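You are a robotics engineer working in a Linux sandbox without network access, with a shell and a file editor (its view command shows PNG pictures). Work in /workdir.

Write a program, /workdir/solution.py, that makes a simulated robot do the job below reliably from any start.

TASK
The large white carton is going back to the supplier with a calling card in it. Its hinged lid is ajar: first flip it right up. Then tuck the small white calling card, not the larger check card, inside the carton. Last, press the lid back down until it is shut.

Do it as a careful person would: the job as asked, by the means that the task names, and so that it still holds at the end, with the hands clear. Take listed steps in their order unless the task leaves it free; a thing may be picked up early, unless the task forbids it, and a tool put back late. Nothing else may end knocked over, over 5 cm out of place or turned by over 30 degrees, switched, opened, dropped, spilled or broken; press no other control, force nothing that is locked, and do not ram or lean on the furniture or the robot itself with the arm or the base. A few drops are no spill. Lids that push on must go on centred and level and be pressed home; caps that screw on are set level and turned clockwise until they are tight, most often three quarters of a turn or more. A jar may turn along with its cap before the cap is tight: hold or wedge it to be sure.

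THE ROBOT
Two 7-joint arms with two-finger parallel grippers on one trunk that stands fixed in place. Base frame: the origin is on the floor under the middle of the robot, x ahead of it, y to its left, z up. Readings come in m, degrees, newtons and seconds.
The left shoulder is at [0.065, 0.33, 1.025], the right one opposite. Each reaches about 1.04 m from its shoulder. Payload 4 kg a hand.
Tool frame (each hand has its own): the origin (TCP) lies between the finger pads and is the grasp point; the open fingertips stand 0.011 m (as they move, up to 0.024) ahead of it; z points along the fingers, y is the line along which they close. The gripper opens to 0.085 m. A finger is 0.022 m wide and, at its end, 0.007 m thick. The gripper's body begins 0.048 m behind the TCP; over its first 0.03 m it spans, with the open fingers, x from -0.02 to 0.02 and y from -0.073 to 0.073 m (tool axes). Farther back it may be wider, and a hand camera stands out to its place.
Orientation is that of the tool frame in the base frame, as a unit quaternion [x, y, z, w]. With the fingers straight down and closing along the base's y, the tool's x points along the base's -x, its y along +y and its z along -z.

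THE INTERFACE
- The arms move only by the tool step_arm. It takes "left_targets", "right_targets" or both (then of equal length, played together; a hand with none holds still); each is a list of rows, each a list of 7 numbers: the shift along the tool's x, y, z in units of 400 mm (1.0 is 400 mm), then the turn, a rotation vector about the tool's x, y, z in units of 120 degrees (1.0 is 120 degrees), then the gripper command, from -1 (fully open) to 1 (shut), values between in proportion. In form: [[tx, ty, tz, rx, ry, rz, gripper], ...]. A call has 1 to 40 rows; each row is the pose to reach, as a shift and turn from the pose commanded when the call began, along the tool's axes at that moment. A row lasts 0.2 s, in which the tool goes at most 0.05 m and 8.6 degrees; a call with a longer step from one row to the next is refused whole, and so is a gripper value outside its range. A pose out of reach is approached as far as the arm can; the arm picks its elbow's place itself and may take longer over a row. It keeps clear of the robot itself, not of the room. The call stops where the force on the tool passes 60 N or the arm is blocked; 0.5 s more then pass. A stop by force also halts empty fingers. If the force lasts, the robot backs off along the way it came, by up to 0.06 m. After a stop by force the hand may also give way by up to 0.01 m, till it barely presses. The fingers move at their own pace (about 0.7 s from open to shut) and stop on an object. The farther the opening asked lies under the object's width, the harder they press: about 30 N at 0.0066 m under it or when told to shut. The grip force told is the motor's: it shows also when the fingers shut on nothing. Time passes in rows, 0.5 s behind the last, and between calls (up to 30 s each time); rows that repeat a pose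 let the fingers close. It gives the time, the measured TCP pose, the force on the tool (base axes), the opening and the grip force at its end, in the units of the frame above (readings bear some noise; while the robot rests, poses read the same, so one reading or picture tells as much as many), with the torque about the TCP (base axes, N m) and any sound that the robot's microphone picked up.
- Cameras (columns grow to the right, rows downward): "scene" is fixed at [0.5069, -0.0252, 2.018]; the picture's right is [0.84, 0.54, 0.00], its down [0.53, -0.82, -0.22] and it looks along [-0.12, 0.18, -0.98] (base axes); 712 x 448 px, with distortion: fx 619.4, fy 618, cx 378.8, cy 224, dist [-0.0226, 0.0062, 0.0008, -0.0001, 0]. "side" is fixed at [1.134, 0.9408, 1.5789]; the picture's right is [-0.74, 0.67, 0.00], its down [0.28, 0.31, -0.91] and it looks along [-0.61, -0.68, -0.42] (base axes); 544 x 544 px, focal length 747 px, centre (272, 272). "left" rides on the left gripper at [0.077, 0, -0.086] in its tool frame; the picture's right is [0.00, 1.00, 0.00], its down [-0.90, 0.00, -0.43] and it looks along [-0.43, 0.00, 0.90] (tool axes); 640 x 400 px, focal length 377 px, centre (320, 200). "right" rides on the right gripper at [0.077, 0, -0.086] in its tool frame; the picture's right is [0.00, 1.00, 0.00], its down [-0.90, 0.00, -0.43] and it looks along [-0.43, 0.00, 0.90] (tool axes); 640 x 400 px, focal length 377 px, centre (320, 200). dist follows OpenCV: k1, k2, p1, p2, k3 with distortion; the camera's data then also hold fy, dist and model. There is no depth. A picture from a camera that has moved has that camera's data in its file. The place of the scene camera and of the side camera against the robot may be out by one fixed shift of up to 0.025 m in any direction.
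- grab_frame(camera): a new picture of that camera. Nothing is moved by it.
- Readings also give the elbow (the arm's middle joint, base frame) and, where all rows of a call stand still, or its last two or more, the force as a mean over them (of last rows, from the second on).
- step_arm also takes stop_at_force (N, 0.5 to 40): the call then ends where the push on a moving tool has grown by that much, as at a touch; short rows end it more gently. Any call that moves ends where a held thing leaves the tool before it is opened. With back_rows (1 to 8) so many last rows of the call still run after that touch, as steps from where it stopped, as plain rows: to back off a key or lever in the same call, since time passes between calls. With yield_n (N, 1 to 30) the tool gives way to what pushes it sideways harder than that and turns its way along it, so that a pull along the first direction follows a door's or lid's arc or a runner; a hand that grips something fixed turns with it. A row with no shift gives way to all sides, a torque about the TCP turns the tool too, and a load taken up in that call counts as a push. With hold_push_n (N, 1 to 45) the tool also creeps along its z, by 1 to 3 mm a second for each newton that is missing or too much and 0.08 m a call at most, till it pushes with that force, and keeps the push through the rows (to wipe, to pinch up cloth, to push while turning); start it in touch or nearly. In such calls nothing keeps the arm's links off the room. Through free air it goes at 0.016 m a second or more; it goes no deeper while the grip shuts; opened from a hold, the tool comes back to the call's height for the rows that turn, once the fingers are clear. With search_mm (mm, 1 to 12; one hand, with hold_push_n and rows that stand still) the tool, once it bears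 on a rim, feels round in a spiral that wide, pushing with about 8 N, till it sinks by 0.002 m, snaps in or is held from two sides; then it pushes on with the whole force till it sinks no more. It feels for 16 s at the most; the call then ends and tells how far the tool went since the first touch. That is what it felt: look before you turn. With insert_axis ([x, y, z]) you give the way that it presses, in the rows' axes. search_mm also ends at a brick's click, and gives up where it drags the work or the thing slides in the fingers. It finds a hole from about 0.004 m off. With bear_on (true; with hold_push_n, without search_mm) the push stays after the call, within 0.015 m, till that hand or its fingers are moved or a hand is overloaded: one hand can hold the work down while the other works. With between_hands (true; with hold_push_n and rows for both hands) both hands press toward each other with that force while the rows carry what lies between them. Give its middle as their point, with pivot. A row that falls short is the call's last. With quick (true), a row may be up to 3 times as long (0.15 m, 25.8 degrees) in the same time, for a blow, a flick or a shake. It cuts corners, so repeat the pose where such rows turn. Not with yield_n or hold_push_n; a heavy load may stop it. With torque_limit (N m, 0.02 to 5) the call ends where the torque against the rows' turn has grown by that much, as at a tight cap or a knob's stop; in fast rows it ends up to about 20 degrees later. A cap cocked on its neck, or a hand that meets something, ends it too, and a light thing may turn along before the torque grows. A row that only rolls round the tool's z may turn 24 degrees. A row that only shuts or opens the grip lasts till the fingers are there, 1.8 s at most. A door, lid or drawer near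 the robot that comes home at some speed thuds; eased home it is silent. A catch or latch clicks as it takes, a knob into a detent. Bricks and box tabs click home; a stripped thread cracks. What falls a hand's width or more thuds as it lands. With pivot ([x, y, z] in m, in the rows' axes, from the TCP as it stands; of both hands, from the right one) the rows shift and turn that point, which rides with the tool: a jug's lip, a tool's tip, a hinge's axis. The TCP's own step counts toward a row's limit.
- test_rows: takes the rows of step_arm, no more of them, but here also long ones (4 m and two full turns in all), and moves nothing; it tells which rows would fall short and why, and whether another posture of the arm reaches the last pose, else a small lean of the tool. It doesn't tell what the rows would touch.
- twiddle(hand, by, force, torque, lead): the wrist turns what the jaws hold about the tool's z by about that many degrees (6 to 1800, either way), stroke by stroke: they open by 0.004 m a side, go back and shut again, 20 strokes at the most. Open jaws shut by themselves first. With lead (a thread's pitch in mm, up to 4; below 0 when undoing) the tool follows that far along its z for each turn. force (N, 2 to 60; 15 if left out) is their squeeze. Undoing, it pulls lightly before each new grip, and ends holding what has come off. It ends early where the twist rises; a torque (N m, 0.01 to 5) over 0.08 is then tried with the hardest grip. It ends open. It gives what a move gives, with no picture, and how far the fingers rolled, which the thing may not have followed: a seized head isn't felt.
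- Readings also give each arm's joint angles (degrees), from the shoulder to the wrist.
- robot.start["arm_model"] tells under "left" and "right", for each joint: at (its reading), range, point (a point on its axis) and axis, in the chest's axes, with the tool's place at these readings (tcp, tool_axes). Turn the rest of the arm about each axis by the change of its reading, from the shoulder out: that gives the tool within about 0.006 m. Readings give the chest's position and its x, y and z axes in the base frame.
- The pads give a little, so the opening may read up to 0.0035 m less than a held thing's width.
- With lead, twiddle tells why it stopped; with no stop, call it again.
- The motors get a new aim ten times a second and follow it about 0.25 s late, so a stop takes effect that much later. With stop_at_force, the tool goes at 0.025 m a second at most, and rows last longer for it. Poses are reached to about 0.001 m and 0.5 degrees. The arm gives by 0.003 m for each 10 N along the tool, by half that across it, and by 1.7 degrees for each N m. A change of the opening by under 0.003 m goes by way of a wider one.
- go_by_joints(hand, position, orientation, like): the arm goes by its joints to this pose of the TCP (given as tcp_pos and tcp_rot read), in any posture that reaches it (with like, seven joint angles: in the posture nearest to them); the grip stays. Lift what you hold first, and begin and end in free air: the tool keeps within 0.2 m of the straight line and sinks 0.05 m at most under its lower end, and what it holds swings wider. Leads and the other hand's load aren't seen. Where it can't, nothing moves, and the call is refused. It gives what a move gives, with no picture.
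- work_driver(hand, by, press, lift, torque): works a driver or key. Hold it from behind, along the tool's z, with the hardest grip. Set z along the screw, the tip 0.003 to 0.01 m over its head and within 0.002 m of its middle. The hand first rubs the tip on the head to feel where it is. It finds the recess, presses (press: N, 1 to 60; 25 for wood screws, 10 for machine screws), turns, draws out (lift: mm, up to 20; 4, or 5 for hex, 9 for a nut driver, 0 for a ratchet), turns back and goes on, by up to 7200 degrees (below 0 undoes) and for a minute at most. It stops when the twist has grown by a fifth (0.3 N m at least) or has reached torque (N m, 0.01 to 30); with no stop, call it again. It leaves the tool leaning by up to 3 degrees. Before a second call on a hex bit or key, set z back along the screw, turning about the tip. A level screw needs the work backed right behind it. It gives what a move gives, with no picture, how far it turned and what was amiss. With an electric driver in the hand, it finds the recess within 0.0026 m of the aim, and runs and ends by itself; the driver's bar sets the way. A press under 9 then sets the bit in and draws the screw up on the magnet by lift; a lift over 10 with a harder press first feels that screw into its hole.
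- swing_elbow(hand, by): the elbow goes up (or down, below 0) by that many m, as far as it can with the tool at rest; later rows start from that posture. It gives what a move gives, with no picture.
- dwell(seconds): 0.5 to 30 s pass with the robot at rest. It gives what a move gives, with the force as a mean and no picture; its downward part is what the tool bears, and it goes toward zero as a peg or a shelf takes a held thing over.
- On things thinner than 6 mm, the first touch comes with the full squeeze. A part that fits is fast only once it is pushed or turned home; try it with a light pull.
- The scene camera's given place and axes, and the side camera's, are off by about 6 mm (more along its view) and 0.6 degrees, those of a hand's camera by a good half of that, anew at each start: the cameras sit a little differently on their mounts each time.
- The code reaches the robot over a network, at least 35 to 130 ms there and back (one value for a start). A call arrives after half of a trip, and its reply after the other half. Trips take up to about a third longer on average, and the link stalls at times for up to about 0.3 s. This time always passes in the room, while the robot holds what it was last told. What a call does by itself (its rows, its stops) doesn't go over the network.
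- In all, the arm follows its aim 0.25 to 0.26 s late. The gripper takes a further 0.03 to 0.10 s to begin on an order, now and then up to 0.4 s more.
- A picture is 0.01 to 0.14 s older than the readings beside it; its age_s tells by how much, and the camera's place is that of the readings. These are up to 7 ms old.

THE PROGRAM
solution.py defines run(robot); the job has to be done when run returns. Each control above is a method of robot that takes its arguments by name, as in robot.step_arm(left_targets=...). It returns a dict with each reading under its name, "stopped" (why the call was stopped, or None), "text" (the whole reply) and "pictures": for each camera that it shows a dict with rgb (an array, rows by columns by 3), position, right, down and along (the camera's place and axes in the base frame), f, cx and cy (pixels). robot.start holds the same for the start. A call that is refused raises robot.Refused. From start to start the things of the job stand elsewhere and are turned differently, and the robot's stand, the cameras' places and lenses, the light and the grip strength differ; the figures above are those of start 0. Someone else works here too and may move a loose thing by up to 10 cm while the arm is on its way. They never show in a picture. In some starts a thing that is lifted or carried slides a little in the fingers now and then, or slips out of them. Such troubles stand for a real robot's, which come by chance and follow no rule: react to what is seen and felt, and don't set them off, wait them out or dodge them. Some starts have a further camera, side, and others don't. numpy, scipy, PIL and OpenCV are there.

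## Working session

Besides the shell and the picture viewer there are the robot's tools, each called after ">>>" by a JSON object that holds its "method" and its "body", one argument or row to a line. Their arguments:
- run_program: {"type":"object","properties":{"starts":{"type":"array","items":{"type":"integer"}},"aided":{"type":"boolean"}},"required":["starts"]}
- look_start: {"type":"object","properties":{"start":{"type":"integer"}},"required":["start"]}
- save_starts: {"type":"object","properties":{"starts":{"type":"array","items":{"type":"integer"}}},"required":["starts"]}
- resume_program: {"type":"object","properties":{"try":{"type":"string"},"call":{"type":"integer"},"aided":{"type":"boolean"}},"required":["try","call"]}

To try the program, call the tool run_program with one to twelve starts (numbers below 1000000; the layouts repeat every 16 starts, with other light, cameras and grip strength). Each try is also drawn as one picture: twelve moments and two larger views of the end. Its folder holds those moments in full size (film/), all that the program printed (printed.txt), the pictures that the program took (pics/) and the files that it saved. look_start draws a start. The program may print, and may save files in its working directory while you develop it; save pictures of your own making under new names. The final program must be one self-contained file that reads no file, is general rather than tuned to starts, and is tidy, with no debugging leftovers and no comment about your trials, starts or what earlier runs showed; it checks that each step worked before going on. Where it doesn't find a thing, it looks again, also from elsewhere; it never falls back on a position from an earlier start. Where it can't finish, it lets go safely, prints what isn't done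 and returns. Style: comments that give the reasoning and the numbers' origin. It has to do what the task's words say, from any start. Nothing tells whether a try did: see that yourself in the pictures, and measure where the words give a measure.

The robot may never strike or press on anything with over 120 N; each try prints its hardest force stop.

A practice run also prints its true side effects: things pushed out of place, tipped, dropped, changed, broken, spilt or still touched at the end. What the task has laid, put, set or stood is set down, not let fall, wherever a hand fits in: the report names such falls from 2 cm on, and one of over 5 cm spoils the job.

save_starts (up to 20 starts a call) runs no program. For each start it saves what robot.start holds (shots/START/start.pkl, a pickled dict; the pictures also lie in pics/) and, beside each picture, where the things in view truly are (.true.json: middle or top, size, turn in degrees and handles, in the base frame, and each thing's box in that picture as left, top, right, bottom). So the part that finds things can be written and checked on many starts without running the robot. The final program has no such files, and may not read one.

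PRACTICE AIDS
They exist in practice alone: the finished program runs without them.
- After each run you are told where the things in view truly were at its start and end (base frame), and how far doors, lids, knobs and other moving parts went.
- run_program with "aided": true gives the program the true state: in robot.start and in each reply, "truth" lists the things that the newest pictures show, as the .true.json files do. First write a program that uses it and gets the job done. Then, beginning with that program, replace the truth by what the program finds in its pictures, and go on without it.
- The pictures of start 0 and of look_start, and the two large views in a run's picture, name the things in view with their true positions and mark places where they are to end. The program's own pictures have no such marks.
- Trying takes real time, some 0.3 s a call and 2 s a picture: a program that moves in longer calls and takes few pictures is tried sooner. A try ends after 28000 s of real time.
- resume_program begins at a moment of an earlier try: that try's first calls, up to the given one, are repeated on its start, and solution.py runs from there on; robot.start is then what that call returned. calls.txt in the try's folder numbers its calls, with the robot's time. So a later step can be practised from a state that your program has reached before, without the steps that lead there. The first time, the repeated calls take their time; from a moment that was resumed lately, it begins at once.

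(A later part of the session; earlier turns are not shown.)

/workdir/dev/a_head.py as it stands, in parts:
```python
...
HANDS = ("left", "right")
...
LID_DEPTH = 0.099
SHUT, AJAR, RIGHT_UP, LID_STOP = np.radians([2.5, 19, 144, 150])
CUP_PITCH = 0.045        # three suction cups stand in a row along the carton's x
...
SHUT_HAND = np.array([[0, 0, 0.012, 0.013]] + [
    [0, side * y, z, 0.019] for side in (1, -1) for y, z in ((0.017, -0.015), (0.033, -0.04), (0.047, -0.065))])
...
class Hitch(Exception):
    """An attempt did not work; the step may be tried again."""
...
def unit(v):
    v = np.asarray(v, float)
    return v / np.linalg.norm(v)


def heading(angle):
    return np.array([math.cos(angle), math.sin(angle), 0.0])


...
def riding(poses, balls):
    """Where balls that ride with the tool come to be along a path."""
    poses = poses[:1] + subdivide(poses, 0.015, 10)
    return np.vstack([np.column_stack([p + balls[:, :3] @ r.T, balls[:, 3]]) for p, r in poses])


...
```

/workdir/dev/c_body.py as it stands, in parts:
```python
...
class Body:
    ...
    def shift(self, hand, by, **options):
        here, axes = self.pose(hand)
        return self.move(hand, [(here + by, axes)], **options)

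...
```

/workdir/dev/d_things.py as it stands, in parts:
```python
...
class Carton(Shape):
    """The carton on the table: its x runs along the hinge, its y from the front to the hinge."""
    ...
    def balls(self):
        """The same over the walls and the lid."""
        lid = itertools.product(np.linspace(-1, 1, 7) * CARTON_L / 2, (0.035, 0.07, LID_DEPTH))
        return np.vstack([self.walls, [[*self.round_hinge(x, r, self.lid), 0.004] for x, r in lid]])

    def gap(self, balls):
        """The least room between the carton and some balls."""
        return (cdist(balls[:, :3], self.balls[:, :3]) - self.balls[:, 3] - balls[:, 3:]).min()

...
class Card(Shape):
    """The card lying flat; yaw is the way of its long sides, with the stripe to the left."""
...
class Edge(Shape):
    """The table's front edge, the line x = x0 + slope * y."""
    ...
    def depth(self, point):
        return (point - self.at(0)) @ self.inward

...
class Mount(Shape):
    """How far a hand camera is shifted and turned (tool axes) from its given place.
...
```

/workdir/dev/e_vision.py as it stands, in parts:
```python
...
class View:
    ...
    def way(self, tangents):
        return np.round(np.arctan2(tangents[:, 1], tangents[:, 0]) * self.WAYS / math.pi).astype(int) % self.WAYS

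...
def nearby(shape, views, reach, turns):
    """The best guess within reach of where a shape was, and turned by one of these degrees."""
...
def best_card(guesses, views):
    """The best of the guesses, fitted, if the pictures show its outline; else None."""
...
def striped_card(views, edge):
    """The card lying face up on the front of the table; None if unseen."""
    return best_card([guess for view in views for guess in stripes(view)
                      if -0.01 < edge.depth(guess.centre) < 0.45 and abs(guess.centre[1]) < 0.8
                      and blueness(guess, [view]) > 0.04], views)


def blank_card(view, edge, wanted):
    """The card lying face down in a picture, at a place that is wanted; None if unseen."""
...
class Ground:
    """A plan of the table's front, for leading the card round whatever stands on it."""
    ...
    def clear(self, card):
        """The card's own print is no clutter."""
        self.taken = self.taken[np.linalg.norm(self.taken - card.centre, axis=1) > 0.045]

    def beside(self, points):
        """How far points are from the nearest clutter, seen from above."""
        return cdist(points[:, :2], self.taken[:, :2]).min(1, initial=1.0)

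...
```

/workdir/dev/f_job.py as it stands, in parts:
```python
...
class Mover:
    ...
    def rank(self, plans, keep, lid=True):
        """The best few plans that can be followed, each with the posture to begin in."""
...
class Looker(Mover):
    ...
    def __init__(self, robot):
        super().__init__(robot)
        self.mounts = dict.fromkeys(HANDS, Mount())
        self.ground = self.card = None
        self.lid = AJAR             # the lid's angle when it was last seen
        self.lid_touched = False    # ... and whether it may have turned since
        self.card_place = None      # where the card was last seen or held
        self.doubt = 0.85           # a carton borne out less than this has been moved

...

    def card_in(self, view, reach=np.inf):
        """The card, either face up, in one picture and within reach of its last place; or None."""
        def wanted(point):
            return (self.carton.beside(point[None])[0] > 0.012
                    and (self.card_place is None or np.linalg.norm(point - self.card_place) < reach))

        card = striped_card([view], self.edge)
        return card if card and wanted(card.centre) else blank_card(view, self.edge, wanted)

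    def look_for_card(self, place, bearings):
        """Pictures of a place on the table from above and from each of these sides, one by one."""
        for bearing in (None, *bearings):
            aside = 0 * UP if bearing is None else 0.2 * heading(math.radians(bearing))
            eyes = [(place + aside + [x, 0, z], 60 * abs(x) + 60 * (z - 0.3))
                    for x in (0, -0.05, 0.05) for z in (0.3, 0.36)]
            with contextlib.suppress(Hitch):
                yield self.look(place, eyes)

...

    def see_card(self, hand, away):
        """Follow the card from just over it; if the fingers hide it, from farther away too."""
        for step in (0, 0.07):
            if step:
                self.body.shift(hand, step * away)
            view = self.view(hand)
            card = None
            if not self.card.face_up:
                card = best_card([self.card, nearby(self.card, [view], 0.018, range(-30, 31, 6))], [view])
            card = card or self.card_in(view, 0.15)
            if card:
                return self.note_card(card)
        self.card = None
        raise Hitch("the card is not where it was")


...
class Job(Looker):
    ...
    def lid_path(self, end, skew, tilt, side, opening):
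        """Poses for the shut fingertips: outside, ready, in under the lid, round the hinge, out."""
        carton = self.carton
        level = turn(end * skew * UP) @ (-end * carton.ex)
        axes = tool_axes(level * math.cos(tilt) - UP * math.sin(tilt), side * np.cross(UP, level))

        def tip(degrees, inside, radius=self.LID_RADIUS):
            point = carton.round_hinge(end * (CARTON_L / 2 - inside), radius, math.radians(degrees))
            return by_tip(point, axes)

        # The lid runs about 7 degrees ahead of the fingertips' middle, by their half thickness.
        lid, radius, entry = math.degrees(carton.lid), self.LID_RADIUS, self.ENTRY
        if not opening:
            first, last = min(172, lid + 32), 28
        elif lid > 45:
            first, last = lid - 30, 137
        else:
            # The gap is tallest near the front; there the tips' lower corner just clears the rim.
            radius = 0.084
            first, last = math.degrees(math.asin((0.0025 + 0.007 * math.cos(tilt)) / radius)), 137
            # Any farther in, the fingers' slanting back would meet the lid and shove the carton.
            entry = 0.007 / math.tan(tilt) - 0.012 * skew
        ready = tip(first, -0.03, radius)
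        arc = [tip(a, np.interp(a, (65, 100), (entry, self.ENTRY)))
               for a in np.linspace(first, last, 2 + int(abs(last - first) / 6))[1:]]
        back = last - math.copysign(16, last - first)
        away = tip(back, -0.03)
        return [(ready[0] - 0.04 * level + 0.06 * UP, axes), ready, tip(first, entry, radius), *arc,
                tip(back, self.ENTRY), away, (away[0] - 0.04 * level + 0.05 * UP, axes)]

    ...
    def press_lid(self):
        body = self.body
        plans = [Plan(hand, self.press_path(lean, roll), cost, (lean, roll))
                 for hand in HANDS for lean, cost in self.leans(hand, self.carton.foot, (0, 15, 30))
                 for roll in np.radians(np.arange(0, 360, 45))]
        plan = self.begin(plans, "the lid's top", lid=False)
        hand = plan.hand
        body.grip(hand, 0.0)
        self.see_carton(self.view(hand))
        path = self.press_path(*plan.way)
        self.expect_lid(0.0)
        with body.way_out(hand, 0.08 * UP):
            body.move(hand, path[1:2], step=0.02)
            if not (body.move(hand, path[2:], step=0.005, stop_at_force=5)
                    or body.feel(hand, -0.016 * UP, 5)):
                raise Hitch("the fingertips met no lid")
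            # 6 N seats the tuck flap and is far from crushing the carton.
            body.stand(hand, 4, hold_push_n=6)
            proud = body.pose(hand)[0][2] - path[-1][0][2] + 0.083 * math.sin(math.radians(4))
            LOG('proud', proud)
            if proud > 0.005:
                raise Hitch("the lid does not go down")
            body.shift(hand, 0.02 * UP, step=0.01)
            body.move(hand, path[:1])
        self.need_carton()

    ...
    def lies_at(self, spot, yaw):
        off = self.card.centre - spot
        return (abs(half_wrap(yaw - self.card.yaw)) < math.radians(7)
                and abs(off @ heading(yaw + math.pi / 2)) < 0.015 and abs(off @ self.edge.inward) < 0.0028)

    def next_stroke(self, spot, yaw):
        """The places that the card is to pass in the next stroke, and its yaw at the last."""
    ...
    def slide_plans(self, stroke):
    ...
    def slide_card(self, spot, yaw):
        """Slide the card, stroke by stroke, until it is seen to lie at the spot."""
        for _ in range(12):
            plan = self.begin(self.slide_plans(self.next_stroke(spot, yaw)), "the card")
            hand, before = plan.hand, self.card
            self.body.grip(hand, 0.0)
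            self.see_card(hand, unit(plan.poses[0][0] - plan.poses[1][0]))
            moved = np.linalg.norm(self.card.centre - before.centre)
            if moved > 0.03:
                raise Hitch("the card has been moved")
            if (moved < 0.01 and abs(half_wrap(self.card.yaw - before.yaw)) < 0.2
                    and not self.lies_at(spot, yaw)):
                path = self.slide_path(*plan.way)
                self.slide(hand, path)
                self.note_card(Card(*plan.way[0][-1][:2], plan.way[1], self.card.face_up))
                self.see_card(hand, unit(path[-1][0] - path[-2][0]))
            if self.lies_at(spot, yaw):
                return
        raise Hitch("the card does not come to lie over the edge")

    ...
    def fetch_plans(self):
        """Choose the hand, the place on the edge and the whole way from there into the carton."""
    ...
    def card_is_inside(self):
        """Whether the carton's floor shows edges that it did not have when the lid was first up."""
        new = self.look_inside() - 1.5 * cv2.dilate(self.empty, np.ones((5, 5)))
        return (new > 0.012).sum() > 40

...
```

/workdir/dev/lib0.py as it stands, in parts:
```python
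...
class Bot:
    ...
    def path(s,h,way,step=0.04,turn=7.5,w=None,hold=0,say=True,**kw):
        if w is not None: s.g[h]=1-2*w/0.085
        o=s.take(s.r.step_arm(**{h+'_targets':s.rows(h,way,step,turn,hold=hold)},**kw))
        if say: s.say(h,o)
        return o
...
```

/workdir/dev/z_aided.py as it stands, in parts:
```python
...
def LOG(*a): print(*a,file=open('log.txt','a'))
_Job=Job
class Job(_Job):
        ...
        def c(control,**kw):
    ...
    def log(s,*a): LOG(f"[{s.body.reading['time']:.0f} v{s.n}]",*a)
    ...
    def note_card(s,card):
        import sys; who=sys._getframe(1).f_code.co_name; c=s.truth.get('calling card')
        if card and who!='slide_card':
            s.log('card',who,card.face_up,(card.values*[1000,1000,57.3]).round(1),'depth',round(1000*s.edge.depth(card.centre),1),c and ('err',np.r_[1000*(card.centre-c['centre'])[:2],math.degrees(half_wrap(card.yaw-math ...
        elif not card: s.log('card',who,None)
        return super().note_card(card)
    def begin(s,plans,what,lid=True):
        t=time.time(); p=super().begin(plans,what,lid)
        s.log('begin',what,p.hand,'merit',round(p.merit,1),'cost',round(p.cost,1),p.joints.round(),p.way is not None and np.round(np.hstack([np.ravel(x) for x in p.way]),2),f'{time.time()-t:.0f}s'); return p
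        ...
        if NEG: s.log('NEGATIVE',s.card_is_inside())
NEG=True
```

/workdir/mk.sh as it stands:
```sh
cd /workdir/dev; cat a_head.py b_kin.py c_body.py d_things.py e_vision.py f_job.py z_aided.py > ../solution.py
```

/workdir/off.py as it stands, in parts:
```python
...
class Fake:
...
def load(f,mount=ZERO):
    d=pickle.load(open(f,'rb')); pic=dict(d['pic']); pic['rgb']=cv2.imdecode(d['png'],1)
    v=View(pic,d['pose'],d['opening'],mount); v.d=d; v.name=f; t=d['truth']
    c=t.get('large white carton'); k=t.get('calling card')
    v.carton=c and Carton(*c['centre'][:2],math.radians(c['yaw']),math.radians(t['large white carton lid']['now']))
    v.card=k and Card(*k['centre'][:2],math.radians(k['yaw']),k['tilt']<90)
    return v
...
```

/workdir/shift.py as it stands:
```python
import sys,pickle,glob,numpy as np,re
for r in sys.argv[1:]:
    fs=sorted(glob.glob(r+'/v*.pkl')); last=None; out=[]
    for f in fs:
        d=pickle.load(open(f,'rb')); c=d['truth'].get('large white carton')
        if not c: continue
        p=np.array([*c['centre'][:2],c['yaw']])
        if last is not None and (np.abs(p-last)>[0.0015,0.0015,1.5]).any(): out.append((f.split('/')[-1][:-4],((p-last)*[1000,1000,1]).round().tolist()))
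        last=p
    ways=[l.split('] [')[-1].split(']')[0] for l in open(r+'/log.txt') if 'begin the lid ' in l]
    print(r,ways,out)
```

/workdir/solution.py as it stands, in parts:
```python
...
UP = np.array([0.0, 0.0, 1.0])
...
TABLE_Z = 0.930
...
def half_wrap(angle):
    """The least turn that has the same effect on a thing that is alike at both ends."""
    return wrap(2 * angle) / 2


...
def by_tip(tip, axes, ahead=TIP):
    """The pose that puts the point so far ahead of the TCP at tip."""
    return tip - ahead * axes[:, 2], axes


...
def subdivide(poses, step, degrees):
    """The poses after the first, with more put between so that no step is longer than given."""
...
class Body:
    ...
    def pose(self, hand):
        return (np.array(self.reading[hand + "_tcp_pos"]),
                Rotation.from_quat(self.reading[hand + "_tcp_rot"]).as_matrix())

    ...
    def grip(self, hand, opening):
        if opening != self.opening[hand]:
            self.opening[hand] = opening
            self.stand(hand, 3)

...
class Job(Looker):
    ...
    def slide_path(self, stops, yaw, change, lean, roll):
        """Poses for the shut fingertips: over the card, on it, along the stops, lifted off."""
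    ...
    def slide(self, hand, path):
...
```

```bash
cd /workdir; python - <<'E'
p='dev/f_job.py'; s=open(p).read()
s=s.replace("first, last = min(172, lid + 32), 28","first, last = lid + 32, 28").replace("first, last = lid - 30, 137","first, last = lid - 30, 140").replace("/ radius)), 137","/ radius)), 140")
s=s.replace("return (new > 0.012).sum() > 40","return (new > 0.012).sum() > 80")
s=s.replace("            LOG('proud', proud)\n","")
s=s.replace('''                self.note_card(Card(*plan.way[0][-1][:2], plan.way[1], self.card.face_up))
                self.see_card(hand, unit(path[-1][0] - path[-2][0]))
''','''                self.see_card(hand, unit(path[-1][0] - path[-2][0]),
                              Card(*plan.way[0][-1][:2], plan.way[1], self.card.face_up))
''')
s=s.replace("self.see_card(hand, unit(plan.poses[0][0] - plan.poses[1][0]))","self.see_card(hand, unit(plan.poses[0][0] - plan.poses[1][0]), before)")
old=s[s.index('    def card_in(self'):s.index('    def look_for_card')]
new='''    def card_in(self, view, near=None):
        """The card, either face up, in one picture; if a place is given, then near that. Or None."""
        def wanted(point):
            return (self.carton.beside(point[None])[0] > 0.012
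                    and (near is None or np.linalg.norm(point - near) < 0.15))

        card = striped_card([view], self.edge)
        return card if card and wanted(card.centre) else blank_card(view, self.edge, wanted)

'''
s=s.replace(old,new)
old=s[s.index('    def see_card(self'):s.index('        self.card = None\n        raise Hitch("the card is not where it was")')]
new='''    def see_card(self, hand, away, expected):
        """Follow the card from just over it; if the fingers hide it, from farther away too."""
        for step in (0, 0.07):
            if step:
                self.body.shift(hand, step * away)
            view = self.view(hand)
            card = None
            if not expected.face_up:
                card = best_card([expected, nearby(expected, [view], 0.018, range(-30, 31, 6))], [view])
            card = card or self.card_in(view, expected.centre)
            if card:
                return self.note_card(card)
'''
s=s.replace(old,new)
open(p,'w').write(s)
p='dev/a_head.py'; s=open(p).read()
s=s.replace("np.radians([2.5, 19, 144, 150])","np.radians([2.5, 19, 147, 150])")
open(p,'w').write(s)
p='dev/z_aided.py'; s=open(p).read()
s=s.replace("NEG=True","NEG=False")
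open(p,'w').write(s)
E
sh mk.sh; ls shots | tr '\n' ' '
cat > sim.py <<'E'
# offline: can the planner get the card from random places to the edge?
from off import *
import multiprocessing as mp, os
RUN={3:'018_start3',**{k:f'019_start{k}' for k in (9,11,12,13)},**{k:f'020_start{k}' for k in (0,1,2,4,5,6,7,8,10,14,15)}}
def setup(n):
    job=S._Job(Fake(n)); fs=sorted(glob.glob(f'runs/{RUN[n]}/v*.pkl'))
    ds=[pickle.load(open(f,'rb')) for f in fs]; mounts={d['hand']:Mount(*d['mount']) for d in ds}
    views=[load(f,mounts[d['hand']]) for f,d in zip(fs[:4],ds[:4])]
    job.edge=Edge(*ds[-1]['edge']); c=views[-1].carton
    job.ground=Ground(views,job.edge,c); card=views[-1].card; job.ground.clear(card)
    job.carton=Carton(*c.values[:3],RIGHT_UP); job.lid=RIGHT_UP
    job.body.reading=dict(job.body.reading); 
    for h in HANDS: job.body.reading[h+'_joint angles']=job.REST
    return job,card
def overlaps(job,card):
    pts=card.centre+np.array([[x,y,0] for x in np.linspace(-.03,.03,5) for y in np.linspace(-.02,.02,4)])@card.axes
    return job.carton.beside(pts).min(), job.ground.beside(pts).min(), job.edge.depth(card.centre)
def trial(job,card):
    job.card=card; out=[]
    try: plans=job.fetch_plans()
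    except Hitch as h: return False,['nofetch']
    spot,yaw=job.spot(*plans[0].way[0][:2]); out.append(np.round(plans[0].way[0][:2],2).tolist())
    for i in range(12):
        if job.lies_at(spot,yaw): return True,out
        st=job.next_stroke(spot,yaw); best=job.rank(job.slide_plans(st),1)
        if not best: return False,out+['noslide',(job.card.values*[1000,1000,57.3]).round()]
        p=best[0]; out.append((p.hand[0],round(math.degrees(np.linalg.norm(p.way[3]))),round(1000*job.carton.gap(riding(p.poses,SHUT_HAND)))))
        job.card=Card(*st[0][-1][:2],st[1])
    return False,out+['loop']
def one(n):
    job,c0=setup(n); rng=np.random.default_rng(n); k=0; res=[]
    for _ in range(4000):
        if MODE=='moved': p=c0.centre+rng.uniform(0.04,0.1)*heading(rng.uniform(0,7))
        else: p=job.carton.foot+[rng.uniform(-.2,.2),rng.uniform(-.2,.2),0]
        card=Card(*p[:2],rng.uniform(0,7)); a,b,d=overlaps(job,card)
        if a<0.001 or b<0.005 or d<0.02 or d>0.25: continue
        over=cdist([card.centre[:2]],job.carton.balls[:,:2]).min()
        if min(over,b+0.03)>0.06: continue
        ok,out=trial(job,card); k+=1
        loc=(job.carton.axes@(card.centre-job.carton.foot))[:2]*1000
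        print(n,'OK ' if ok else 'BAD',(card.values*[1000,1000,57.3]).round(),'local',loc.round(),'gaps',round(a*1000),round(b*1000),round(d*1000),out,flush=True)
        if k==N: break
MODE=sys.argv[1] if len(sys.argv)>1 else ''; N=int(sys.argv[2]) if len(sys.argv)>2 else 0
if __name__=='__main__':
    mp.Pool(2).map(one,[int(a) for a in sys.argv[3:]] or range(16),chunksize=1)
E
export OMP_NUM_THREADS=1 OPENBLAS_NUM_THREADS=1; time timeout 560 python sim.py moved 3
```

```text
0 1 10 11 12 13 14 15 2 3 4 5 6 7 8 9 1 OK  [ 748. -263.  224.] local [ 62. 447.] gaps 369 26 249 [[-0.16, 0.0], ('r', 12, 103), ('r', 0, 123), ('r', 0, 123)]
0 OK  [581. -73.   1.] local [240. 355.] gaps 318 21 178 [[-0.12, 0.0], ('r', 0, 208), ('r', 0, 299)]
1 OK  [ 749. -264.  297.] local [ 61. 447.] gaps 368 29 250 [[-0.16, 0.0], ('r', 12, 182), ('r', 0, 123), ('r', 0, 123)]
0 OK  [589.   0. 293.] local [183. 308.] gaps 248 10 186 [[-0.04, 0.17], ('r', 0, 149), ('r', 0, 220)]
3 OK  [ 579. -126.   48.] local [  77. -299.] gaps 214 26 129 [[-0.08, 0.0], ('r', 0, 137), ('r', 0, 159)]
0 OK  [569. -25. 375.] local [215. 312.] gaps 275 26 167 [[-0.04, 0.17], ('r', 0, 175), ('r', 0, 220)]
3 OK  [ 576. -154.   53.] local [  75. -327.] gaps 241 29 127 [[-0.12, 0.0], ('r', 0, 204), ('r', 0, 199)]
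5 OK  [ 571. -241.  130.] local [317.  41.] gaps 200 11 118 [[-0.16, 0.0], ('r', 0, 81), ('r', 0, 104)]
3 OK  [ 577. -116.  377.] local [  75. -289.] gaps 212 28 128 [[-0.08, 0.0], ('r', 0, 136), ('r', 0, 159)]
5 OK  [ 586. -354.  270.] local [431.  44.] gaps 320 6 133 [[-0.16, 0.0], ('r', 0, 242), ('r', 0, 82), ('r', 0, 104)]
6 OK  [ 621. -269.  332.] local [ 326. -390.] gaps 387 6 169 [[-0.16, 0.0], ('r', 0, 262), ('r', 0, 285)]
6 OK  [ 599. -245.  199.] local [ 295. -381.] gaps 368 27 148 [[-0.16, 0.0], ('r', 0, 253), ('r', 0, 285)]
5 OK  [ 570. -376.  280.] local [451.  26.] gaps 339 17 117 [[-0.16, 0.0], ('r', 0, 125), ('r', 0, 122), ('r', 0, 104)]
6 OK  [ 600. -221.  230.] local [ 283. -359.] gaps 335 27 148 [[-0.16, 0.0], ('r', 0, 248), ('r', 0, 285)]
7 OK  [ 625. -142.  327.] local [-274.  119.] gaps 169 28 225 [[-0.16, 0.0], ('r', 0, 91), ('r', 0, 101)]
8 OK  [ 558. -228.  103.] local [108.  98.] gaps 25 57 106 [[-0.28, -0.35], ('r', 25, 17), ('r', 0, 53)]
7 OK  [ 649. -160.  237.] local [-303.  115.] gaps 201 10 248 [[-0.16, 0.0], ('r', 12, 81), ('r', 0, 101)]
8 OK  [ 577. -246.  326.] local [113. 124.] gaps 46 29 125 [[-0.28, -0.35], ('r', 25, 22), ('r', 0, 53)]
7 OK  [ 646. -154.  388.] local [-296.  112.] gaps 205 13 245 [[-0.16, 0.0], ('r', 12, 81), ('r', 0, 101)]
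8 OK  [ 552. -232.  237.] local [115.  96.] gaps 26 57 100 [[-0.28, -0.35], ('r', 25, 17), ('r', 0, 53)]
9 OK  [583.  26. 367.] local [-271.  -77.] gaps 173 25 182 [[-0.12, 0.0], ('l', 0, 135), ('r', 0, 303)]
10 OK  [641.  44. 332.] local [  -9. -152.] gaps 66 23 241 [[-0.12, 0.0], ('r', 12, 46), ('r', 0, 119), ('r', 0, 187)]
9 OK  [593.  91. 394.] local [-206.  -83.] gaps 102 11 193 [[-0.12, 0.0], ('l', 0, 59), ('r', 0, 269), ('r', 0, 303)]
10 OK  [646.  18. 134.] local [ -20. -175.] gaps 93 19 246 [[-0.12, 0.0], ('l', 12, 81), ('r', 0, 153), ('r', 0, 187)]
9 OK  [505. 179. 283.] local [-124.   11.] gaps 10 99 105 [[-0.12, 0.0], ('r', 12, 24), ('r', 0, 213), ('r', 0, 303)]
11 OK  [563. -34. 362.] local [ 103. -102.] gaps 21 128 111 [[-0.04, 0.0], ('r', 12, 23), ('r', 0, 44)]
10 OK  [648.  14. 203.] local [ -21. -179.] gaps 103 17 248 [[-0.12, 0.0], ('r', 12, 55), ('r', 0, 127), ('r', 0, 187)]
11 OK  [593. -48. 178.] local [123. -78.] gaps 29 99 141 [[-0.04, 0.0], ('r', 12, 17), ('r', 0, 44)]
12 OK  [ 551. -116.  360.] local [118. 119.] gaps 44 60 150 [[-0.16, 0.0], ('r', 25, 15), ('r', 0, 38)]
11 OK  [585. -43. 200.] local [117. -84.] gaps 15 102 133 [[-0.04, 0.0], ('r', 12, 18), ('r', 0, 44)]
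12 OK  [ 586. -172.  217.] local [163. 168.] gaps 125 23 186 [[-0.16, 0.0], ('r', 0, 23), ('r', 0, 38)]
13 OK  [ 514. -247.  328.] local [ 12. 168.] gaps 85 71 63 [[-0.52, 0.35], ('r', 25, 17), ('r', 0, 188), ('r', 0, 247)]
12 OK  [ 509. -120.  269.] local [133.  80.] gaps 29 99 109 [[-0.16, 0.0], ('r', 25, 36), ('r', 0, 38)]
13 OK  [ 506. -184.   30.] local [ 15. 105.] gaps 25 80 55 [[-0.52, 0.35], ('r', 40, 13), ('r', 25, 16), ('r', 0, 187), ('r', 0, 247)]
14 OK  [ 528. -211.   25.] local [ 130. -558.] gaps 479 16 129 [[-0.16, 0.0], ('r', 0, 400), ('r', 0, 428)]
14 OK  [ 526. -217.  160.] local [ 128. -565.] gaps 490 19 126 [[-0.16, 0.0], ('r', 0, 421), ('r', 0, 428)]
13 OK  [ 477. -267.   50.] local [ 50. 186.] gaps 101 110 25 [[-0.52, 0.35], ('r', 25, 31), ('r', 0, 208), ('r', 0, 247)]
15 OK  [586. -14. 131.] local [130. -75.] gaps 20 150 86 [[-0.04, 0.0], ('l', 0, 17), ('l', 0, 19)]
14 OK  [ 576. -131.  138.] local [ 167. -472.] gaps 396 5 177 [[-0.12, 0.0], ('r', 0, 377), ('r', 0, 395), ('r', 0, 389)]
15 OK  [597. -12. 237.] local [135. -65.] gaps 25 140 97 [[-0.04, 0.0], ('r', 12, 16), ('l', 0, 19)]
15 OK  [576. -17.   9.] local [128. -85.] gaps 38 162 76 [[-0.04, 0.0], ('r', 12, 18), ('l', 0, 19)]
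real	2m12.130s
user	4m5.811s
sys	0m7.957s
```

```bash
cd /workdir; export OMP_NUM_THREADS=1 OPENBLAS_NUM_THREADS=1; time timeout 570 python sim.py near 6 > v/near.txt; grep -c OK v/near.txt; grep BAD v/near.txt | cut -c1-200
```

```text
81
1 BAD [732. 127. 220.] local [-100.   92.] gaps 26 41 233 [[-0.12, 0.0], 'noslide', array([732., 127., 220.])]
0 BAD [582. 305.  54.] local [-23.  84.] gaps 10 7 179 [[0.08, 0.35], 'noslide', array([582., 305.,  54.])]
1 BAD [712. 208. 368.] local [-119.   10.] gaps 4 87 213 [[0.52, -0.35], 'noslide', array([712., 208., 368.])]
1 BAD [638.  67. 337.] local [ 10. 102.] gaps 17 140 139 [[-0.12, 0.0], 'noslide', array([638.,  67., 337.])]
0 BAD [568. 259. 282.] local [ 19. 107.] gaps 22 19 165 [[0.08, 0.35], 'noslide', array([568., 259., 282.])]
2 BAD [682. 396. 163.] local [-50. 143.] gaps 58 36 230 [[0.6, -0.35], 'noslide', array([682., 396., 163.])]
2 BAD [642. 368. 248.] local [-25. 102.] gaps 21 35 191 [[0.56, -0.35], 'noslide', array([642., 368., 248.])]
2 BAD [662. 384. 114.] local [-40. 122.] gaps 43 31 210 [[0.56, -0.35], 'noslide', array([662., 384., 114.])]
3 BAD [525. 256.  21.] local [17. 83.] gaps 3 82 75 [[0.52, -0.35], 'noslide', array([525., 256.,  21.])]
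4 BAD [677.  37. 303.] local [ 23. 103.] gaps 17 52 225 [[-0.08, 0.0], 'noslide', array([677.,  37., 303.])]
6 BAD [611. 352. 391.] local [  7. 142.] gaps 57 46 160 [[0.6, -0.17], 'noslide', array([611., 352., 391.])]
6 BAD [557. 338.  91.] local [-33. 103.] gaps 17 94 106 [[0.6, -0.17], 'noslide', array([557., 338.,  91.])]
14 BAD [582. 447. 187.] local [ 92. 100.] gaps 23 50 180 [[0.6, 0.0], 'noslide', array([582., 447., 187.])]
14 BAD [506. 459.  25.] local [ 15. 102.] gaps 19 100 104 [[0.6, 0.0], 'noslide', array([506., 459.,  25.])]
15 BAD [738. 123. 388.] local [102. 128.] gaps 51 15 238 [[-0.04, 0.0], 'noslide', array([738., 123., 388.])]
real	4m31.801s
user	8m24.783s
sys	0m15.952s
```

```bash
cd /workdir; cat >> dev/z_aided.py <<'E'
PRE={}
DROP={}
_Job2=Job
class Job(_Job2):
    def layout(s,table):
        for k,v in table.items():
            if np.linalg.norm(np.subtract(k,s.truth['large white carton']['centre'][:2]))<0.008: return v
    def survey(s):
        super().survey(); t=s.layout(PRE) if PRE else None
        if t:
            old=s.card; goal=np.array([*t[:2],TABLE_Z]); yaw=math.radians(t[2])
            ch=half_wrap(yaw-s.card.yaw); L=np.linalg.norm(goal-s.card.centre); ch=np.clip(ch,-L*10,L*10)
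            plan=s.begin(s.slide_plans(([goal],s.card.yaw+ch,ch)),'PRE'); s.body.grip(plan.hand,0.0)
            s.see_card(plan.hand,UP,old); s.slide(plan.hand,s.slide_path(*plan.way)); s.card=old; s.card_place=old.centre
            s.log('PRE done')
    def carry_card(s,plan):
        t=s.layout(DROP) if DROP else None
        if t and not hasattr(s,'dropped'):
            s.dropped=True; mv=s.body.move
            def m(hand,poses,**kw):
                pts=subdivide([s.body.pose(hand)]+list(poses),0.01,5)
                for i,p in enumerate(pts):
                    if p[0][2]>1.1 and s.carton.beside(by_tip(*p,0.04)[0][None])[0]<t:
                        s.body.move=mv; mv(hand,pts[:i+1],**kw); s.body.grip(hand,0.01); s.body.grip(hand,0.0); s.body.holding=None
                        raise Hitch('TEST DROP')
                return mv(hand,poses,**kw)
            s.body.move=m
        super().carry_card(plan)
E
sh mk.sh; cat >> solution.py <<'E'
PRE={(0.514,-0.078):(0.506,-0.184,30),(0.537,-0.083):(0.552,-0.232,237),(0.525,0.302):(0.505,0.179,283),(0.638,0.091):(0.585,-0.043,200),(0.466,0.029):(0.509,-0.12,269),(0.534,0.232):(0.621,-0.269,332)}
E
```

```text
(no output)
```

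>>> {"method": "run_program", "body": {
  "starts": [29,24,25,27,28,38],
  "aided": true
}}

```text
start 29: the program ran to its end; ended at 325 s after 157 calls; force stops 0; side effects: none; picture: runs/022_start29/film.png
truly, at the start (base frame, m): large white carton lid middle [0.514, -0.079, 1.059], turned to 19.1 degrees (shut 0.0, open 150.0); calling card middle [0.559, -0.25, 0.93], turned -81.0 degrees; large white carton top [0.514, -0.078, 0.934], turned -176.0 degrees; large white carton middle [0.514, -0.078, 0.985], turned -176.0 degrees; suction cup middle [0.47, -0.089, 0.953], turned 140.0 degrees; suction cup middle [0.514, -0.078, 0.953], turned 140.0 degrees; suction cup middle [0.558, -0.067, 0.953], turned 140.0 degrees; round dummy cheese middle [0.686, 0.14, 0.963], turned -90.0 degrees
truly, at the end (base frame, m): large white carton lid middle [0.518, -0.08, 1.042], turned to -0.0 degrees (shut 0.0, open 150.0); calling card middle [0.529, -0.081, 0.961], turned -172.0 degrees
truly, parts that move: large white carton lid turns from 0 (shut) to 150 (open) degrees: 19.1 at the start, -0 to 144.6 on the way, -0 at the end; top right drawer slides from 0 (shut) to 380 (open) mm: 0 at the start, 0 to 0 on the way, 0 at the end; second right drawer slides from 0 (shut) to 380 (open) mm: 0 at the start, 0 to 0 on the way, 0 at the end
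While trying to tuck the card in: the card has been moved.
Done: the card is in the carton and its lid is shut.

start 24: the program ran to its end; ended at 248 s after 120 calls; force stops 0; side effects: none; picture: runs/022_start24/film.png
truly, at the start (base frame, m): large white carton lid middle [0.538, -0.083, 1.059], turned to 19.1 degrees (shut 0.0, open 150.0); calling card middle [0.566, -0.296, 0.93], turned -102.0 degrees; large white carton middle [0.537, -0.083, 0.985], turned -124.0 degrees; suction cup middle [0.537, -0.083, 0.953], turned -168.0 degrees; suction cup middle [0.518, -0.125, 0.953], turned -168.0 degrees; round dummy cheese middle [0.698, 0.14, 0.963], turned -90.0 degrees
truly, at the end (base frame, m): large white carton lid middle [0.536, -0.082, 1.042], turned to -0.0 degrees (shut 0.0, open 150.0); calling card middle [0.542, -0.099, 0.96], turned -111.0 degrees
truly, parts that move: large white carton lid turns from 0 (shut) to 150 (open) degrees: 19.1 at the start, -0 to 146.4 on the way, -0 at the end; top right drawer slides from 0 (shut) to 380 (open) mm: 0 at the start, 0 to 0 on the way, 0 at the end
While trying to tuck the card in: the card has been moved.
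Done: the card is in the carton and its lid is shut.

start 25: the program ran to its end; ended at 403 s after 191 calls; force stops 0; side effects: bench rack was pushed out of place; picture: runs/022_start25/film.png
truly, at the start (base frame, m): large white carton lid middle [0.524, 0.302, 1.059], turned to 19.1 degrees (shut 0.0, open 150.0); calling card middle [0.557, 0.109, 0.93], turned -179.0 degrees; large white carton middle [0.525, 0.302, 0.985], turned 86.0 degrees; top right drawer middle [0.579, -0.345, 0.798], slid to 0.0 (shut 0.0, open 0.38); pass tray middle [0.716, -0.26, 0.955], turned -90.0 degrees; suction cup middle [0.53, 0.257, 0.953], turned 42.0 degrees; reject tray middle [0.716, -0.5, 0.955], turned -90.0 degrees; ash grey dummy cheese middle [0.686, -0.085, 0.947], turned -90.0 degrees
truly, at the end (base frame, m): large white carton lid middle [0.431, 0.309, 1.07], turned to 147.4 degrees (shut 0.0, open 150.0); calling card middle [0.504, 0.18, 0.93], turned 140.0 degrees; large white carton top [0.525, 0.302, 0.934], turned 86.0 degrees; suction cup middle [0.52, 0.348, 0.953], turned 42.0 degrees; large white carton middle [0.525, 0.302, 0.985], turned 86.0 degrees; suction cup middle [0.525, 0.302, 0.953], turned 42.0 degrees; suction cup middle [0.529, 0.257, 0.953], turned 42.0 degrees
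truly, parts that move: large white carton lid turns from 0 (shut) to 150 (open) degrees: 19.1 at the start, 19.1 to 147.4 on the way, 147.4 at the end; top right drawer slides from 0 (shut) to 380 (open) mm: 0 at the start, 0 to 0 on the way, 0 at the end; bench scale tare button slides from 0 (shut) to 2 (open) mm: -0 at the start, -0 to -0 on the way, -0 at the end; second right drawer slides from 0 (shut) to 380 (open) mm: 0 at the start, 0 to 0 on the way, 0 at the end
While trying to tuck the card in: the card has been moved.
While trying to tuck the card in: the card has been moved.
While trying to tuck the card in: the card has been moved.
While trying to tuck the card in: the card has been moved.
While trying to tuck the card in: the card has been moved.
While trying to tuck the card in: the card is not where it was.
While trying to tuck the card in: the card has been moved.
While trying to tuck the card in: the card has been moved.
While trying to tuck the card in: the card has been moved.
While trying to tuck the card in: the card has been moved.
Not done: tuck the card in; press the lid shut.

start 27: the program ran to its end; ended at 234 s after 120 calls; force stops 0; side effects: none; picture: runs/022_start27/film.png
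truly, at the start (base frame, m): large white carton lid middle [0.639, 0.091, 1.059], turned to 19.1 degrees (shut 0.0, open 150.0); calling card middle [0.551, -0.113, 0.93], turned 127.0 degrees; large white carton middle [0.638, 0.091, 0.985], turned -76.0 degrees
truly, at the end (base frame, m): large white carton lid middle [0.637, 0.09, 1.042], turned to -0.0 degrees (shut 0.0, open 150.0); calling card middle [0.657, 0.085, 0.96], turned 114.0 degrees
truly, parts that move: large white carton lid turns from 0 (shut) to 150 (open) degrees: 19.1 at the start, -0 to 148.2 on the way, -0 at the end; inspection lamp key slides from 0 (shut) to 2 (open) mm: -0 at the start, -0 to -0 on the way, -0 at the end
While trying to tuck the card in: the card has been moved.
Done: the card is in the carton and its lid is shut.

start 28: the program ran to its end; ended at 258 s after 126 calls; force stops 0; side effects: none; picture: runs/022_start28/film.png
truly, at the start (base frame, m): large white carton lid middle [0.467, 0.029, 1.059], turned to 19.1 degrees (shut 0.0, open 150.0); calling card middle [0.495, -0.174, 0.93], turned 10.0 degrees; large white carton top [0.466, 0.029, 0.934], turned -105.0 degrees; large white carton middle [0.466, 0.029, 0.985], turned -105.0 degrees; suction cup middle [0.462, -0.017, 0.953], turned -149.0 degrees; suction cup middle [0.47, 0.074, 0.953], turned -149.0 degrees; suction cup middle [0.466, 0.029, 0.953], turned -149.0 degrees; ash grey dummy cheese middle [0.673, -0.135, 0.947], turned -90.0 degrees
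truly, at the end (base frame, m): large white carton lid middle [0.465, 0.029, 1.042], turned to -0.0 degrees (shut 0.0, open 150.0); calling card middle [0.463, 0.019, 0.961], turned -106.0 degrees
truly, parts that move: large white carton lid turns from 0 (shut) to 150 (open) degrees: 19.1 at the start, -0 to 147.4 on the way, -0 at the end; second right drawer slides from 0 (shut) to 380 (open) mm: 0 at the start, 0 to 0 on the way, 0 at the end; top right drawer slides from 0 (shut) to 380 (open) mm: 0 at the start, 0 to 0 on the way, 0 at the end
While trying to tuck the card in: the card has been moved.
Done: the card is in the carton and its lid is shut.

start 38: the program ran to its end; ended at 242 s after 116 calls; force stops 0; side effects: none; picture: runs/022_start38/film.png
truly, at the start (base frame, m): large white carton lid middle [0.534, 0.233, 1.059], turned to 19.1 degrees (shut 0.0, open 150.0); calling card middle [0.587, -0.291, 0.93], turned 167.0 degrees; large white carton top [0.534, 0.232, 0.934], turned -30.0 degrees; large white carton middle [0.534, 0.232, 0.985], turned -30.0 degrees; suction cup middle [0.534, 0.232, 0.953], turned -74.0 degrees
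truly, at the end (base frame, m): large white carton lid middle [0.537, 0.229, 1.042], turned to -0.0 degrees (shut 0.0, open 150.0); calling card middle [0.548, 0.227, 0.961], turned 150.0 degrees; suction cup middle [0.495, 0.247, 0.953], turned -74.0 degrees; large white carton middle [0.538, 0.231, 0.985], turned -30.0 degrees; suction cup middle [0.538, 0.231, 0.953], turned -74.0 degrees
truly, parts that move: large white carton lid turns from 0 (shut) to 150 (open) degrees: 19.1 at the start, -0 to 148.4 on the way, -0 at the end; top right drawer slides from 0 (shut) to 380 (open) mm: 0 at the start, 0 to 0 on the way, 0 at the end; top left drawer slides from 0 (shut) to 380 (open) mm: 0 at the start, 0 to 0 on the way, 0 at the end
While trying to tuck the card in: the card has been moved.
Done: the card is in the carton and its lid is shut.
```

```bash
cd /workdir; python shift.py runs/022*;  sed -n '/== flip/,/== tuck/p' runs/022_start25/log.txt | cut -c1-190; grep -h "begin the card\|see_card" runs/022_start29/log.txt | cut -c1-200
```

```text
runs/022_start24 [' 1.    0.    0.66 -1.    1.  ', ' 1.    0.    0.52 -1.    0.  '] []
runs/022_start25 ['-1.    0.    0.52 -1.    1.  '] []
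runs/022_start27 ['-1.    0.    0.52  1.    1.  ', '-1.    0.    0.52 -1.    0.  '] []
runs/022_start28 [' 1.    0.    0.52 -1.    1.  ', ' 1.    0.    0.52 -1.    0.  '] []
runs/022_start29 ['1.   0.   0.66 1.   1.  ', ' 1.    0.    0.79 -1.    0.  '] [('v008_turn_lid', [2.0, -3.0, 2.0]), ('v028_turn_lid', [2.0, -1.0, 1.0])]
runs/022_start38 ['-1.    0.    0.79  1.    1.  ', '-1.    0.    0.66 -1.    0.  '] [('v008_turn_lid', [3.0, -1.0, 0.0])]
[129 v11] == flip the lid right up True real 167s
[139 v11] begin the card left merit 17.4 cost 0.0 [ -6.  52. -76.  63.  50.  97.   6.] [ 0.47 -0.07  0.93 -0.   -0.02 -0.   -0.    0.    5.24] 12s
[141 v12] card see_card False [668.2  91.1  90.9] depth 267.0 ('err', array([156.2, -84.9, -56.1]))
[141 v12] HITCH the card has been moved
[148 v12] begin the card left merit 12.0 cost 3.0 [  0.  48. -58.  56.  44.  82.  45.] [ 0.62  0.08  0.93  0.52 -0.03  0.93 -0.    1.55 -0.08 -0.19  0.    4.71] 11s
[148 v13] card see_card False [701.9  25.2  89.1] depth 300.7 ('err', array([ 189.9, -150.8,  -57.9]))
[148 v13] HITCH the card has been moved
[160 v13] begin the card left merit 8.5 cost 8.0 [  7.  60. -76.  38.  64.  94. -45.] [ 0.66  0.08  0.93  0.62  0.08  0.93  0.56  0.01  0.93 -0.   -1.56 -0.09 -0.19  0.    0.  ] 18s
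[160 v14] card see_card False [761.7 151.8  91.6] depth 360.4 ('err', array([249.7, -24.2, -55.4]))
[160 v14] HITCH the card has been moved
[173 v14] begin the card left merit 2.5 cost 11.6 [  7.  57. -42.  27.  37.  90.  65.] [ 0.62  0.08  0.93  0.59  0.05  0.93 -0.    1.54 -0.05 -0.2   0.    4.71] 22s
[173 v15] card see_card False [762.7 150.9  90.9] depth 361.5 ('err', array([250.7, -25.1, -56.1]))
  feel True 0.3 of 16.0
[195 v17] card see_card False [557.7 -11.8 106.5] depth 156.6 ('err', array([  53.7, -191.8,  -33.5]))
[202 v17] begin the card left merit 18.2 cost 0.0 [ 17.  54. -62.  44.  46.  99. -25.] [ 0.44 -0.12  0.93 -0.    1.28 -0.   -0.    0.    5.76] 9s
[202 v18] card see_card False [572.3  -2.  113. ] depth 171.2 ('err', array([  68.3, -182. ,  -27.1]))
[204 v18] begin the card left merit 17.4 cost 0.0 [ 16.  55. -61.  41.  47. 100. -23.] [ 0.44 -0.12  0.93 -0.    1.17 -0.   -0.    0.    5.76] 4s
[204 v19] card see_card False [585.9   7.6 113. ] depth 184.7 ('err', array([  81.9, -172.4,  -27. ]))
[206 v19] begin the card left merit 17.1 cost 0.0 [ 16.  55. -61.  39.  47. 101. -20.] [ 0.44 -0.12  0.93 -0.    1.17 -0.   -0.    0.    5.76] 4s
[206 v20] card see_card False [603.6  13.5 106.8] depth 202.5 ('err', array([  99.6, -166.5,  -33.2]))
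[210 v20] begin the card left merit 16.4 cost 0.0 [ 19.  55. -51.  34.  41. 101. -45.] [ 0.44 -0.12  0.93 -0.    1.28 -0.   -0.    0.    0.  ] 5s
[210 v21] card see_card False [581.2 -72.  108.7] depth 180.1 ('err', array([  77.2, -252. ,  -31.3]))
[210 v21] HITCH the card has been moved
[224 v21] begin the card right merit 15.9 cost 0.0 [ -0.  53. -74.  56.  51.  99. -23.] [ 0.54 -0.07  0.93  0.44 -0.12  0.93 -0.    1.24  0.   -0.    0.    0.52] 21s
[224 v22] card see_card False [578.9 -69.6 115.7] depth 177.8 ('err', array([  74.9, -249.6,  -24.3]))
  feel True 0.1 of 16.0
[241 v23] card see_card False [541.3 -39.1 111. ] depth 140.3 ('err', array([  37.3, -219.1,  -29.1]))
[244 v23] begin the card right merit 19.6 cost 0.0 [  3.  49. -68.  61.  45.  94.  33.] [ 0.44 -0.12  0.93 -0.    1.2   0.   -0.    0.    1.57] 5s
[244 v24] card see_card False [561.   -5.4 107. ] depth 159.9 ('err', array([  57. , -185.4,  -33. ]))
[244 v24] HITCH the card has been moved
[251 v24] begin the card right merit 19.0 cost 0.0 [ 10.  52. -64.  51.  46.  97.  35.] [ 0.44 -0.12  0.93 -0.    1.27  0.   -0.    0.    1.57] 9s
[251 v25] card see_card False [561.9  -4.9 104.4] depth 160.8 ('err', array([  57.9, -184.9,  -35.6]))
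  feel True 0.2 of 16.0
[268 v26] card see_card False [468.7 -69.9 108.1] depth 67.7 ('err', array([ -35.3, -249.9,  -31.9]))
[272 v26] begin the card right merit 20.8 cost 0.0 [ -3.  36. -62.  80.  31.  82.  62.] [ 0.47 -0.12  0.93  0.44 -0.12  0.93 -0.    1.25  0.   -0.    0.    2.09] 5s
[272 v27] card see_card False [466.2 -71.8 104.2] depth 65.2 ('err', array([ -37.8, -251.8,  -35.8]))
  feel True 0.2 of 16.0
[287 v29] card see_card False [533.1 -91.9  78.9] depth 132.0 ('err', array([  29.1, -271.9,  -61.1]))
[290 v29] begin the card right merit 20.1 cost 0.0 [ -3.  47. -71.  67.  44.  92. 122.] [ 0.46 -0.12  0.93  0.44 -0.12  0.93 -0.   -1.38  0.   -0.    0.    3.14] 5s
[291 v31] HITCH the card is not where it was
[301 v31] begin a place to look from left merit 20.6 cost 0.0 [41. 25.  0. 63. -1. 73.  4.] False 14s
[301 v32] card <genexpr> None
[304 v32] begin a place to look from left merit 21.1 cost 0.0 [ 20.   6.   0.  95. -29.  52. -13.] False 4s
[304 v33] card <genexpr> False [634.5 -20.7 109.7] depth 233.4 ('err', array([ 130.5, -200.7,  -30.4]))
[318 v33] begin the card right merit 14.2 cost 0.0 [ 19.  57. -42.  27.  34. 102.  83.] [ 0.44 -0.12  0.93 -0.    1.23  0.   -0.    0.    2.09] 17s
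[318 v34] card see_card False [628.2 -23.7 110.7] depth 227.1 ('err', array([ 124.2, -203.7,  -29.3]))
  feel True 1.5 of 16.0
[338 v35] card see_card False [429.5 -85.7  88.1] depth 28.4 ('err', array([ -74.5, -265.7,  -51.9]))
[343 v35] begin the card right merit 21.0 cost 0.0 [ -5.  33. -67.  87.  31.  80.  87.] [ 0.5  -0.12  0.93  0.44 -0.12  0.93 -0.   -1.54  0.   -0.    0.    2.62] 6s
[344 v37] card see_card False [429.4 -86.6  87.9] depth 28.3 ('err', array([ -74.6, -266.6,  -52.1]))
  feel True 0.2 of 16.0
[362 v38] card see_card False [ 452.4 -134.    65.2] depth 51.4 ('err', array([ -51.6, -314. ,  -74.8]))
[367 v38] begin the card right merit 21.1 cost 0.0 [ -3.  26. -47.  87.  19.  75.  75.] [ 0.49 -0.12  0.93  0.44 -0.12  0.93 -0.   -1.14  0.   -0.    0.    2.09] 5s
[369 v40] card see_card False [ 441.1 -128.    72. ] depth 40.1 ('err', array([ -62.9, -308. ,  -68.1]))
[371 v40] begin the card right merit 21.0 cost 0.0 [ -3.  25. -48.  89.  19.  75.  73.] [ 0.5  -0.12  0.93  0.44 -0.12  0.93 -0.   -1.26  0.   -0.    0.    2.09] 3s
[373 v42] card see_card False [ 426.4 -122.8   68.3] depth 25.4 ('err', array([ -77.6, -302.8,  -71.7]))
[376 v42] begin the card right merit 21.2 cost 0.0 [ -4.  24. -50.  90.  19.  74.  71.] [ 0.49 -0.12  0.93  0.44 -0.12  0.93 -0.   -1.19  0.   -0.    0.    2.09] 4s
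[378 v44] card see_card False [ 487.8 -146.1   67.6] depth 86.8 ('err', array([ -16.2, -326.1,  -72.4]))
[378 v44] HITCH the card has been moved
[384 v44] begin the card right merit 21.6 cost 0.0 [ -2.  29. -42.  82.  19.  77.  79.] [ 0.47 -0.12  0.93  0.44 -0.12  0.93 -0.   -1.18  0.   -0.    0.    2.09] 9s
[384 v45] card see_card False [461.6 -73.6  73.9] depth 60.6 ('err', array([ -42.4, -253.6,  -66.1]))
[384 v45] HITCH the card has been moved
[390 v45] begin the card right merit 21.4 cost 0.0 [  9.  30. -41.  79.  19.  78.  70.] [ 0.48 -0.12  0.93  0.44 -0.12  0.93 -0.   -1.29  0.   -0.    0.    2.09] 8s
[390 v46] card see_card False [423.6 -69.2 158.3] depth 22.5 ('err', array([ -80.4, -249.2,   18.3]))
[390 v46] HITCH the card has been moved
[399 v46] begin the card right merit 21.4 cost 0.0 [  5.  27. -46.  86.  19.  76.   8.] [ 0.44 -0.12  0.93 -0.    0.38  0.   -0.    0.    1.05] 12s
[399 v47] card see_card False [ 471.3 -142.9   62.4] depth 70.4 ('err', array([ -32.7, -322.9,  -77.6]))
[399 v47] HITCH the card has been moved
[399 v47] == tuck the card in False real 719s
[54 v5] card see_card True [ 558.9 -250.4  279.3] depth 108.3 ('err', array([-0.1, -0.4,  0.2]))
[107 v9] begin the card right merit 10.0 cost 8.3 [-45.  50. -82.  79.  28.  78. 151.] [ 0.56 -0.37  0.93  0.52 -0.44  0.93  0.35 -1.36  0.44  0.    0.    3.14] 21s
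[107 v10] card see_card True [ 507.3 -183.8  233.5] depth 56.6 ('err', array([1.3, 1.2, 0.5]))
[132 v10] begin the card right merit -12.2 cost 13.3 [  32.   47.   77.   93.  108. -110.  139.] [ 0.51 -0.24  0.93  0.35 -0.59  0.7   0.    0.    4.71] 35s
[132 v11] card see_card True [ 506.3 -183.9  233.6] depth 55.6 ('err', array([0.3, 1.1, 0.6]))
[144 v12] card see_card True [ 510.9 -233.2  216.1] depth 60.2 ('err', array([0.9, 1.8, 0.1]))
[151 v12] begin the card right merit 5.8 cost 13.3 [  9.  33.  40.  89. 126. -92.  42.] [ 0.51 -0.29  0.93  0.35 -0.28  0.7   0.    0.    3.14] 10s
[151 v13] card see_card True [ 511.7 -233.9  215.8] depth 61.1 ('err', array([ 1.7,  1.1, -0.2]))
[164 v14] card see_card True [ 511.7 -278.4  203.7] depth 61.1 ('err', array([1.7, 1.6, 0.6]))
[168 v14] begin the card right merit 11.8 cost 8.3 [ 33.  15.  51. 106. 139. -58.  37.] [ 0.51 -0.47  0.93  0.51 -0.48  0.93  0.35 -0.06  0.31 -0.31  0.    3.14] 6s
[168 v15] card see_card True [ 511.3 -278.7  203.7] depth 60.7 ('err', array([1.3, 1.3, 0.7]))
[189 v16] card see_card True [ 508.1 -461.6  205.5] depth 57.7 ('err', array([1.1, 1.4, 0.5]))
[192 v16] begin the card right merit 20.4 cost 0.0 [ 23.  39.  71.  81. 143. -85.  77.] [ 0.49 -0.51  0.93  0.35 -0.1  -0.   -0.    0.    3.67] 4s
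[192 v17] card see_card True [ 507.4 -461.6  205.5] depth 56.9 ('err', array([0.4, 1.4, 0.5]))
[203 v18] card see_card True [ 490.7 -503.7  200. ] depth 40.3 ('err', array([0.7, 1.3, 0. ]))
[204 v18] begin the card right merit 21.0 cost 0.0 [ 18.  39.  71.  82. 143. -85.  83.] [ 0.46 -0.52  0.93  0.35 -0.   -0.   -0.    0.    3.67] 2s
[204 v19] card see_card True [ 490.7 -503.6  200. ] depth 40.3 ('err', array([0.7, 1.4, 0. ]))
[214 v20] card see_card True [ 458.  -517.   199.7] depth 7.6 ('err', array([0. , 1. , 0.7]))
[232 v20] begin the card's overhanging end right merit -15.1 cost 28.4 [-107.   51.  -30.  131.  -71.   69.   80.] [-0.52  0.34 -1.    0.23  0.   -1.57  0.08] 21s
```

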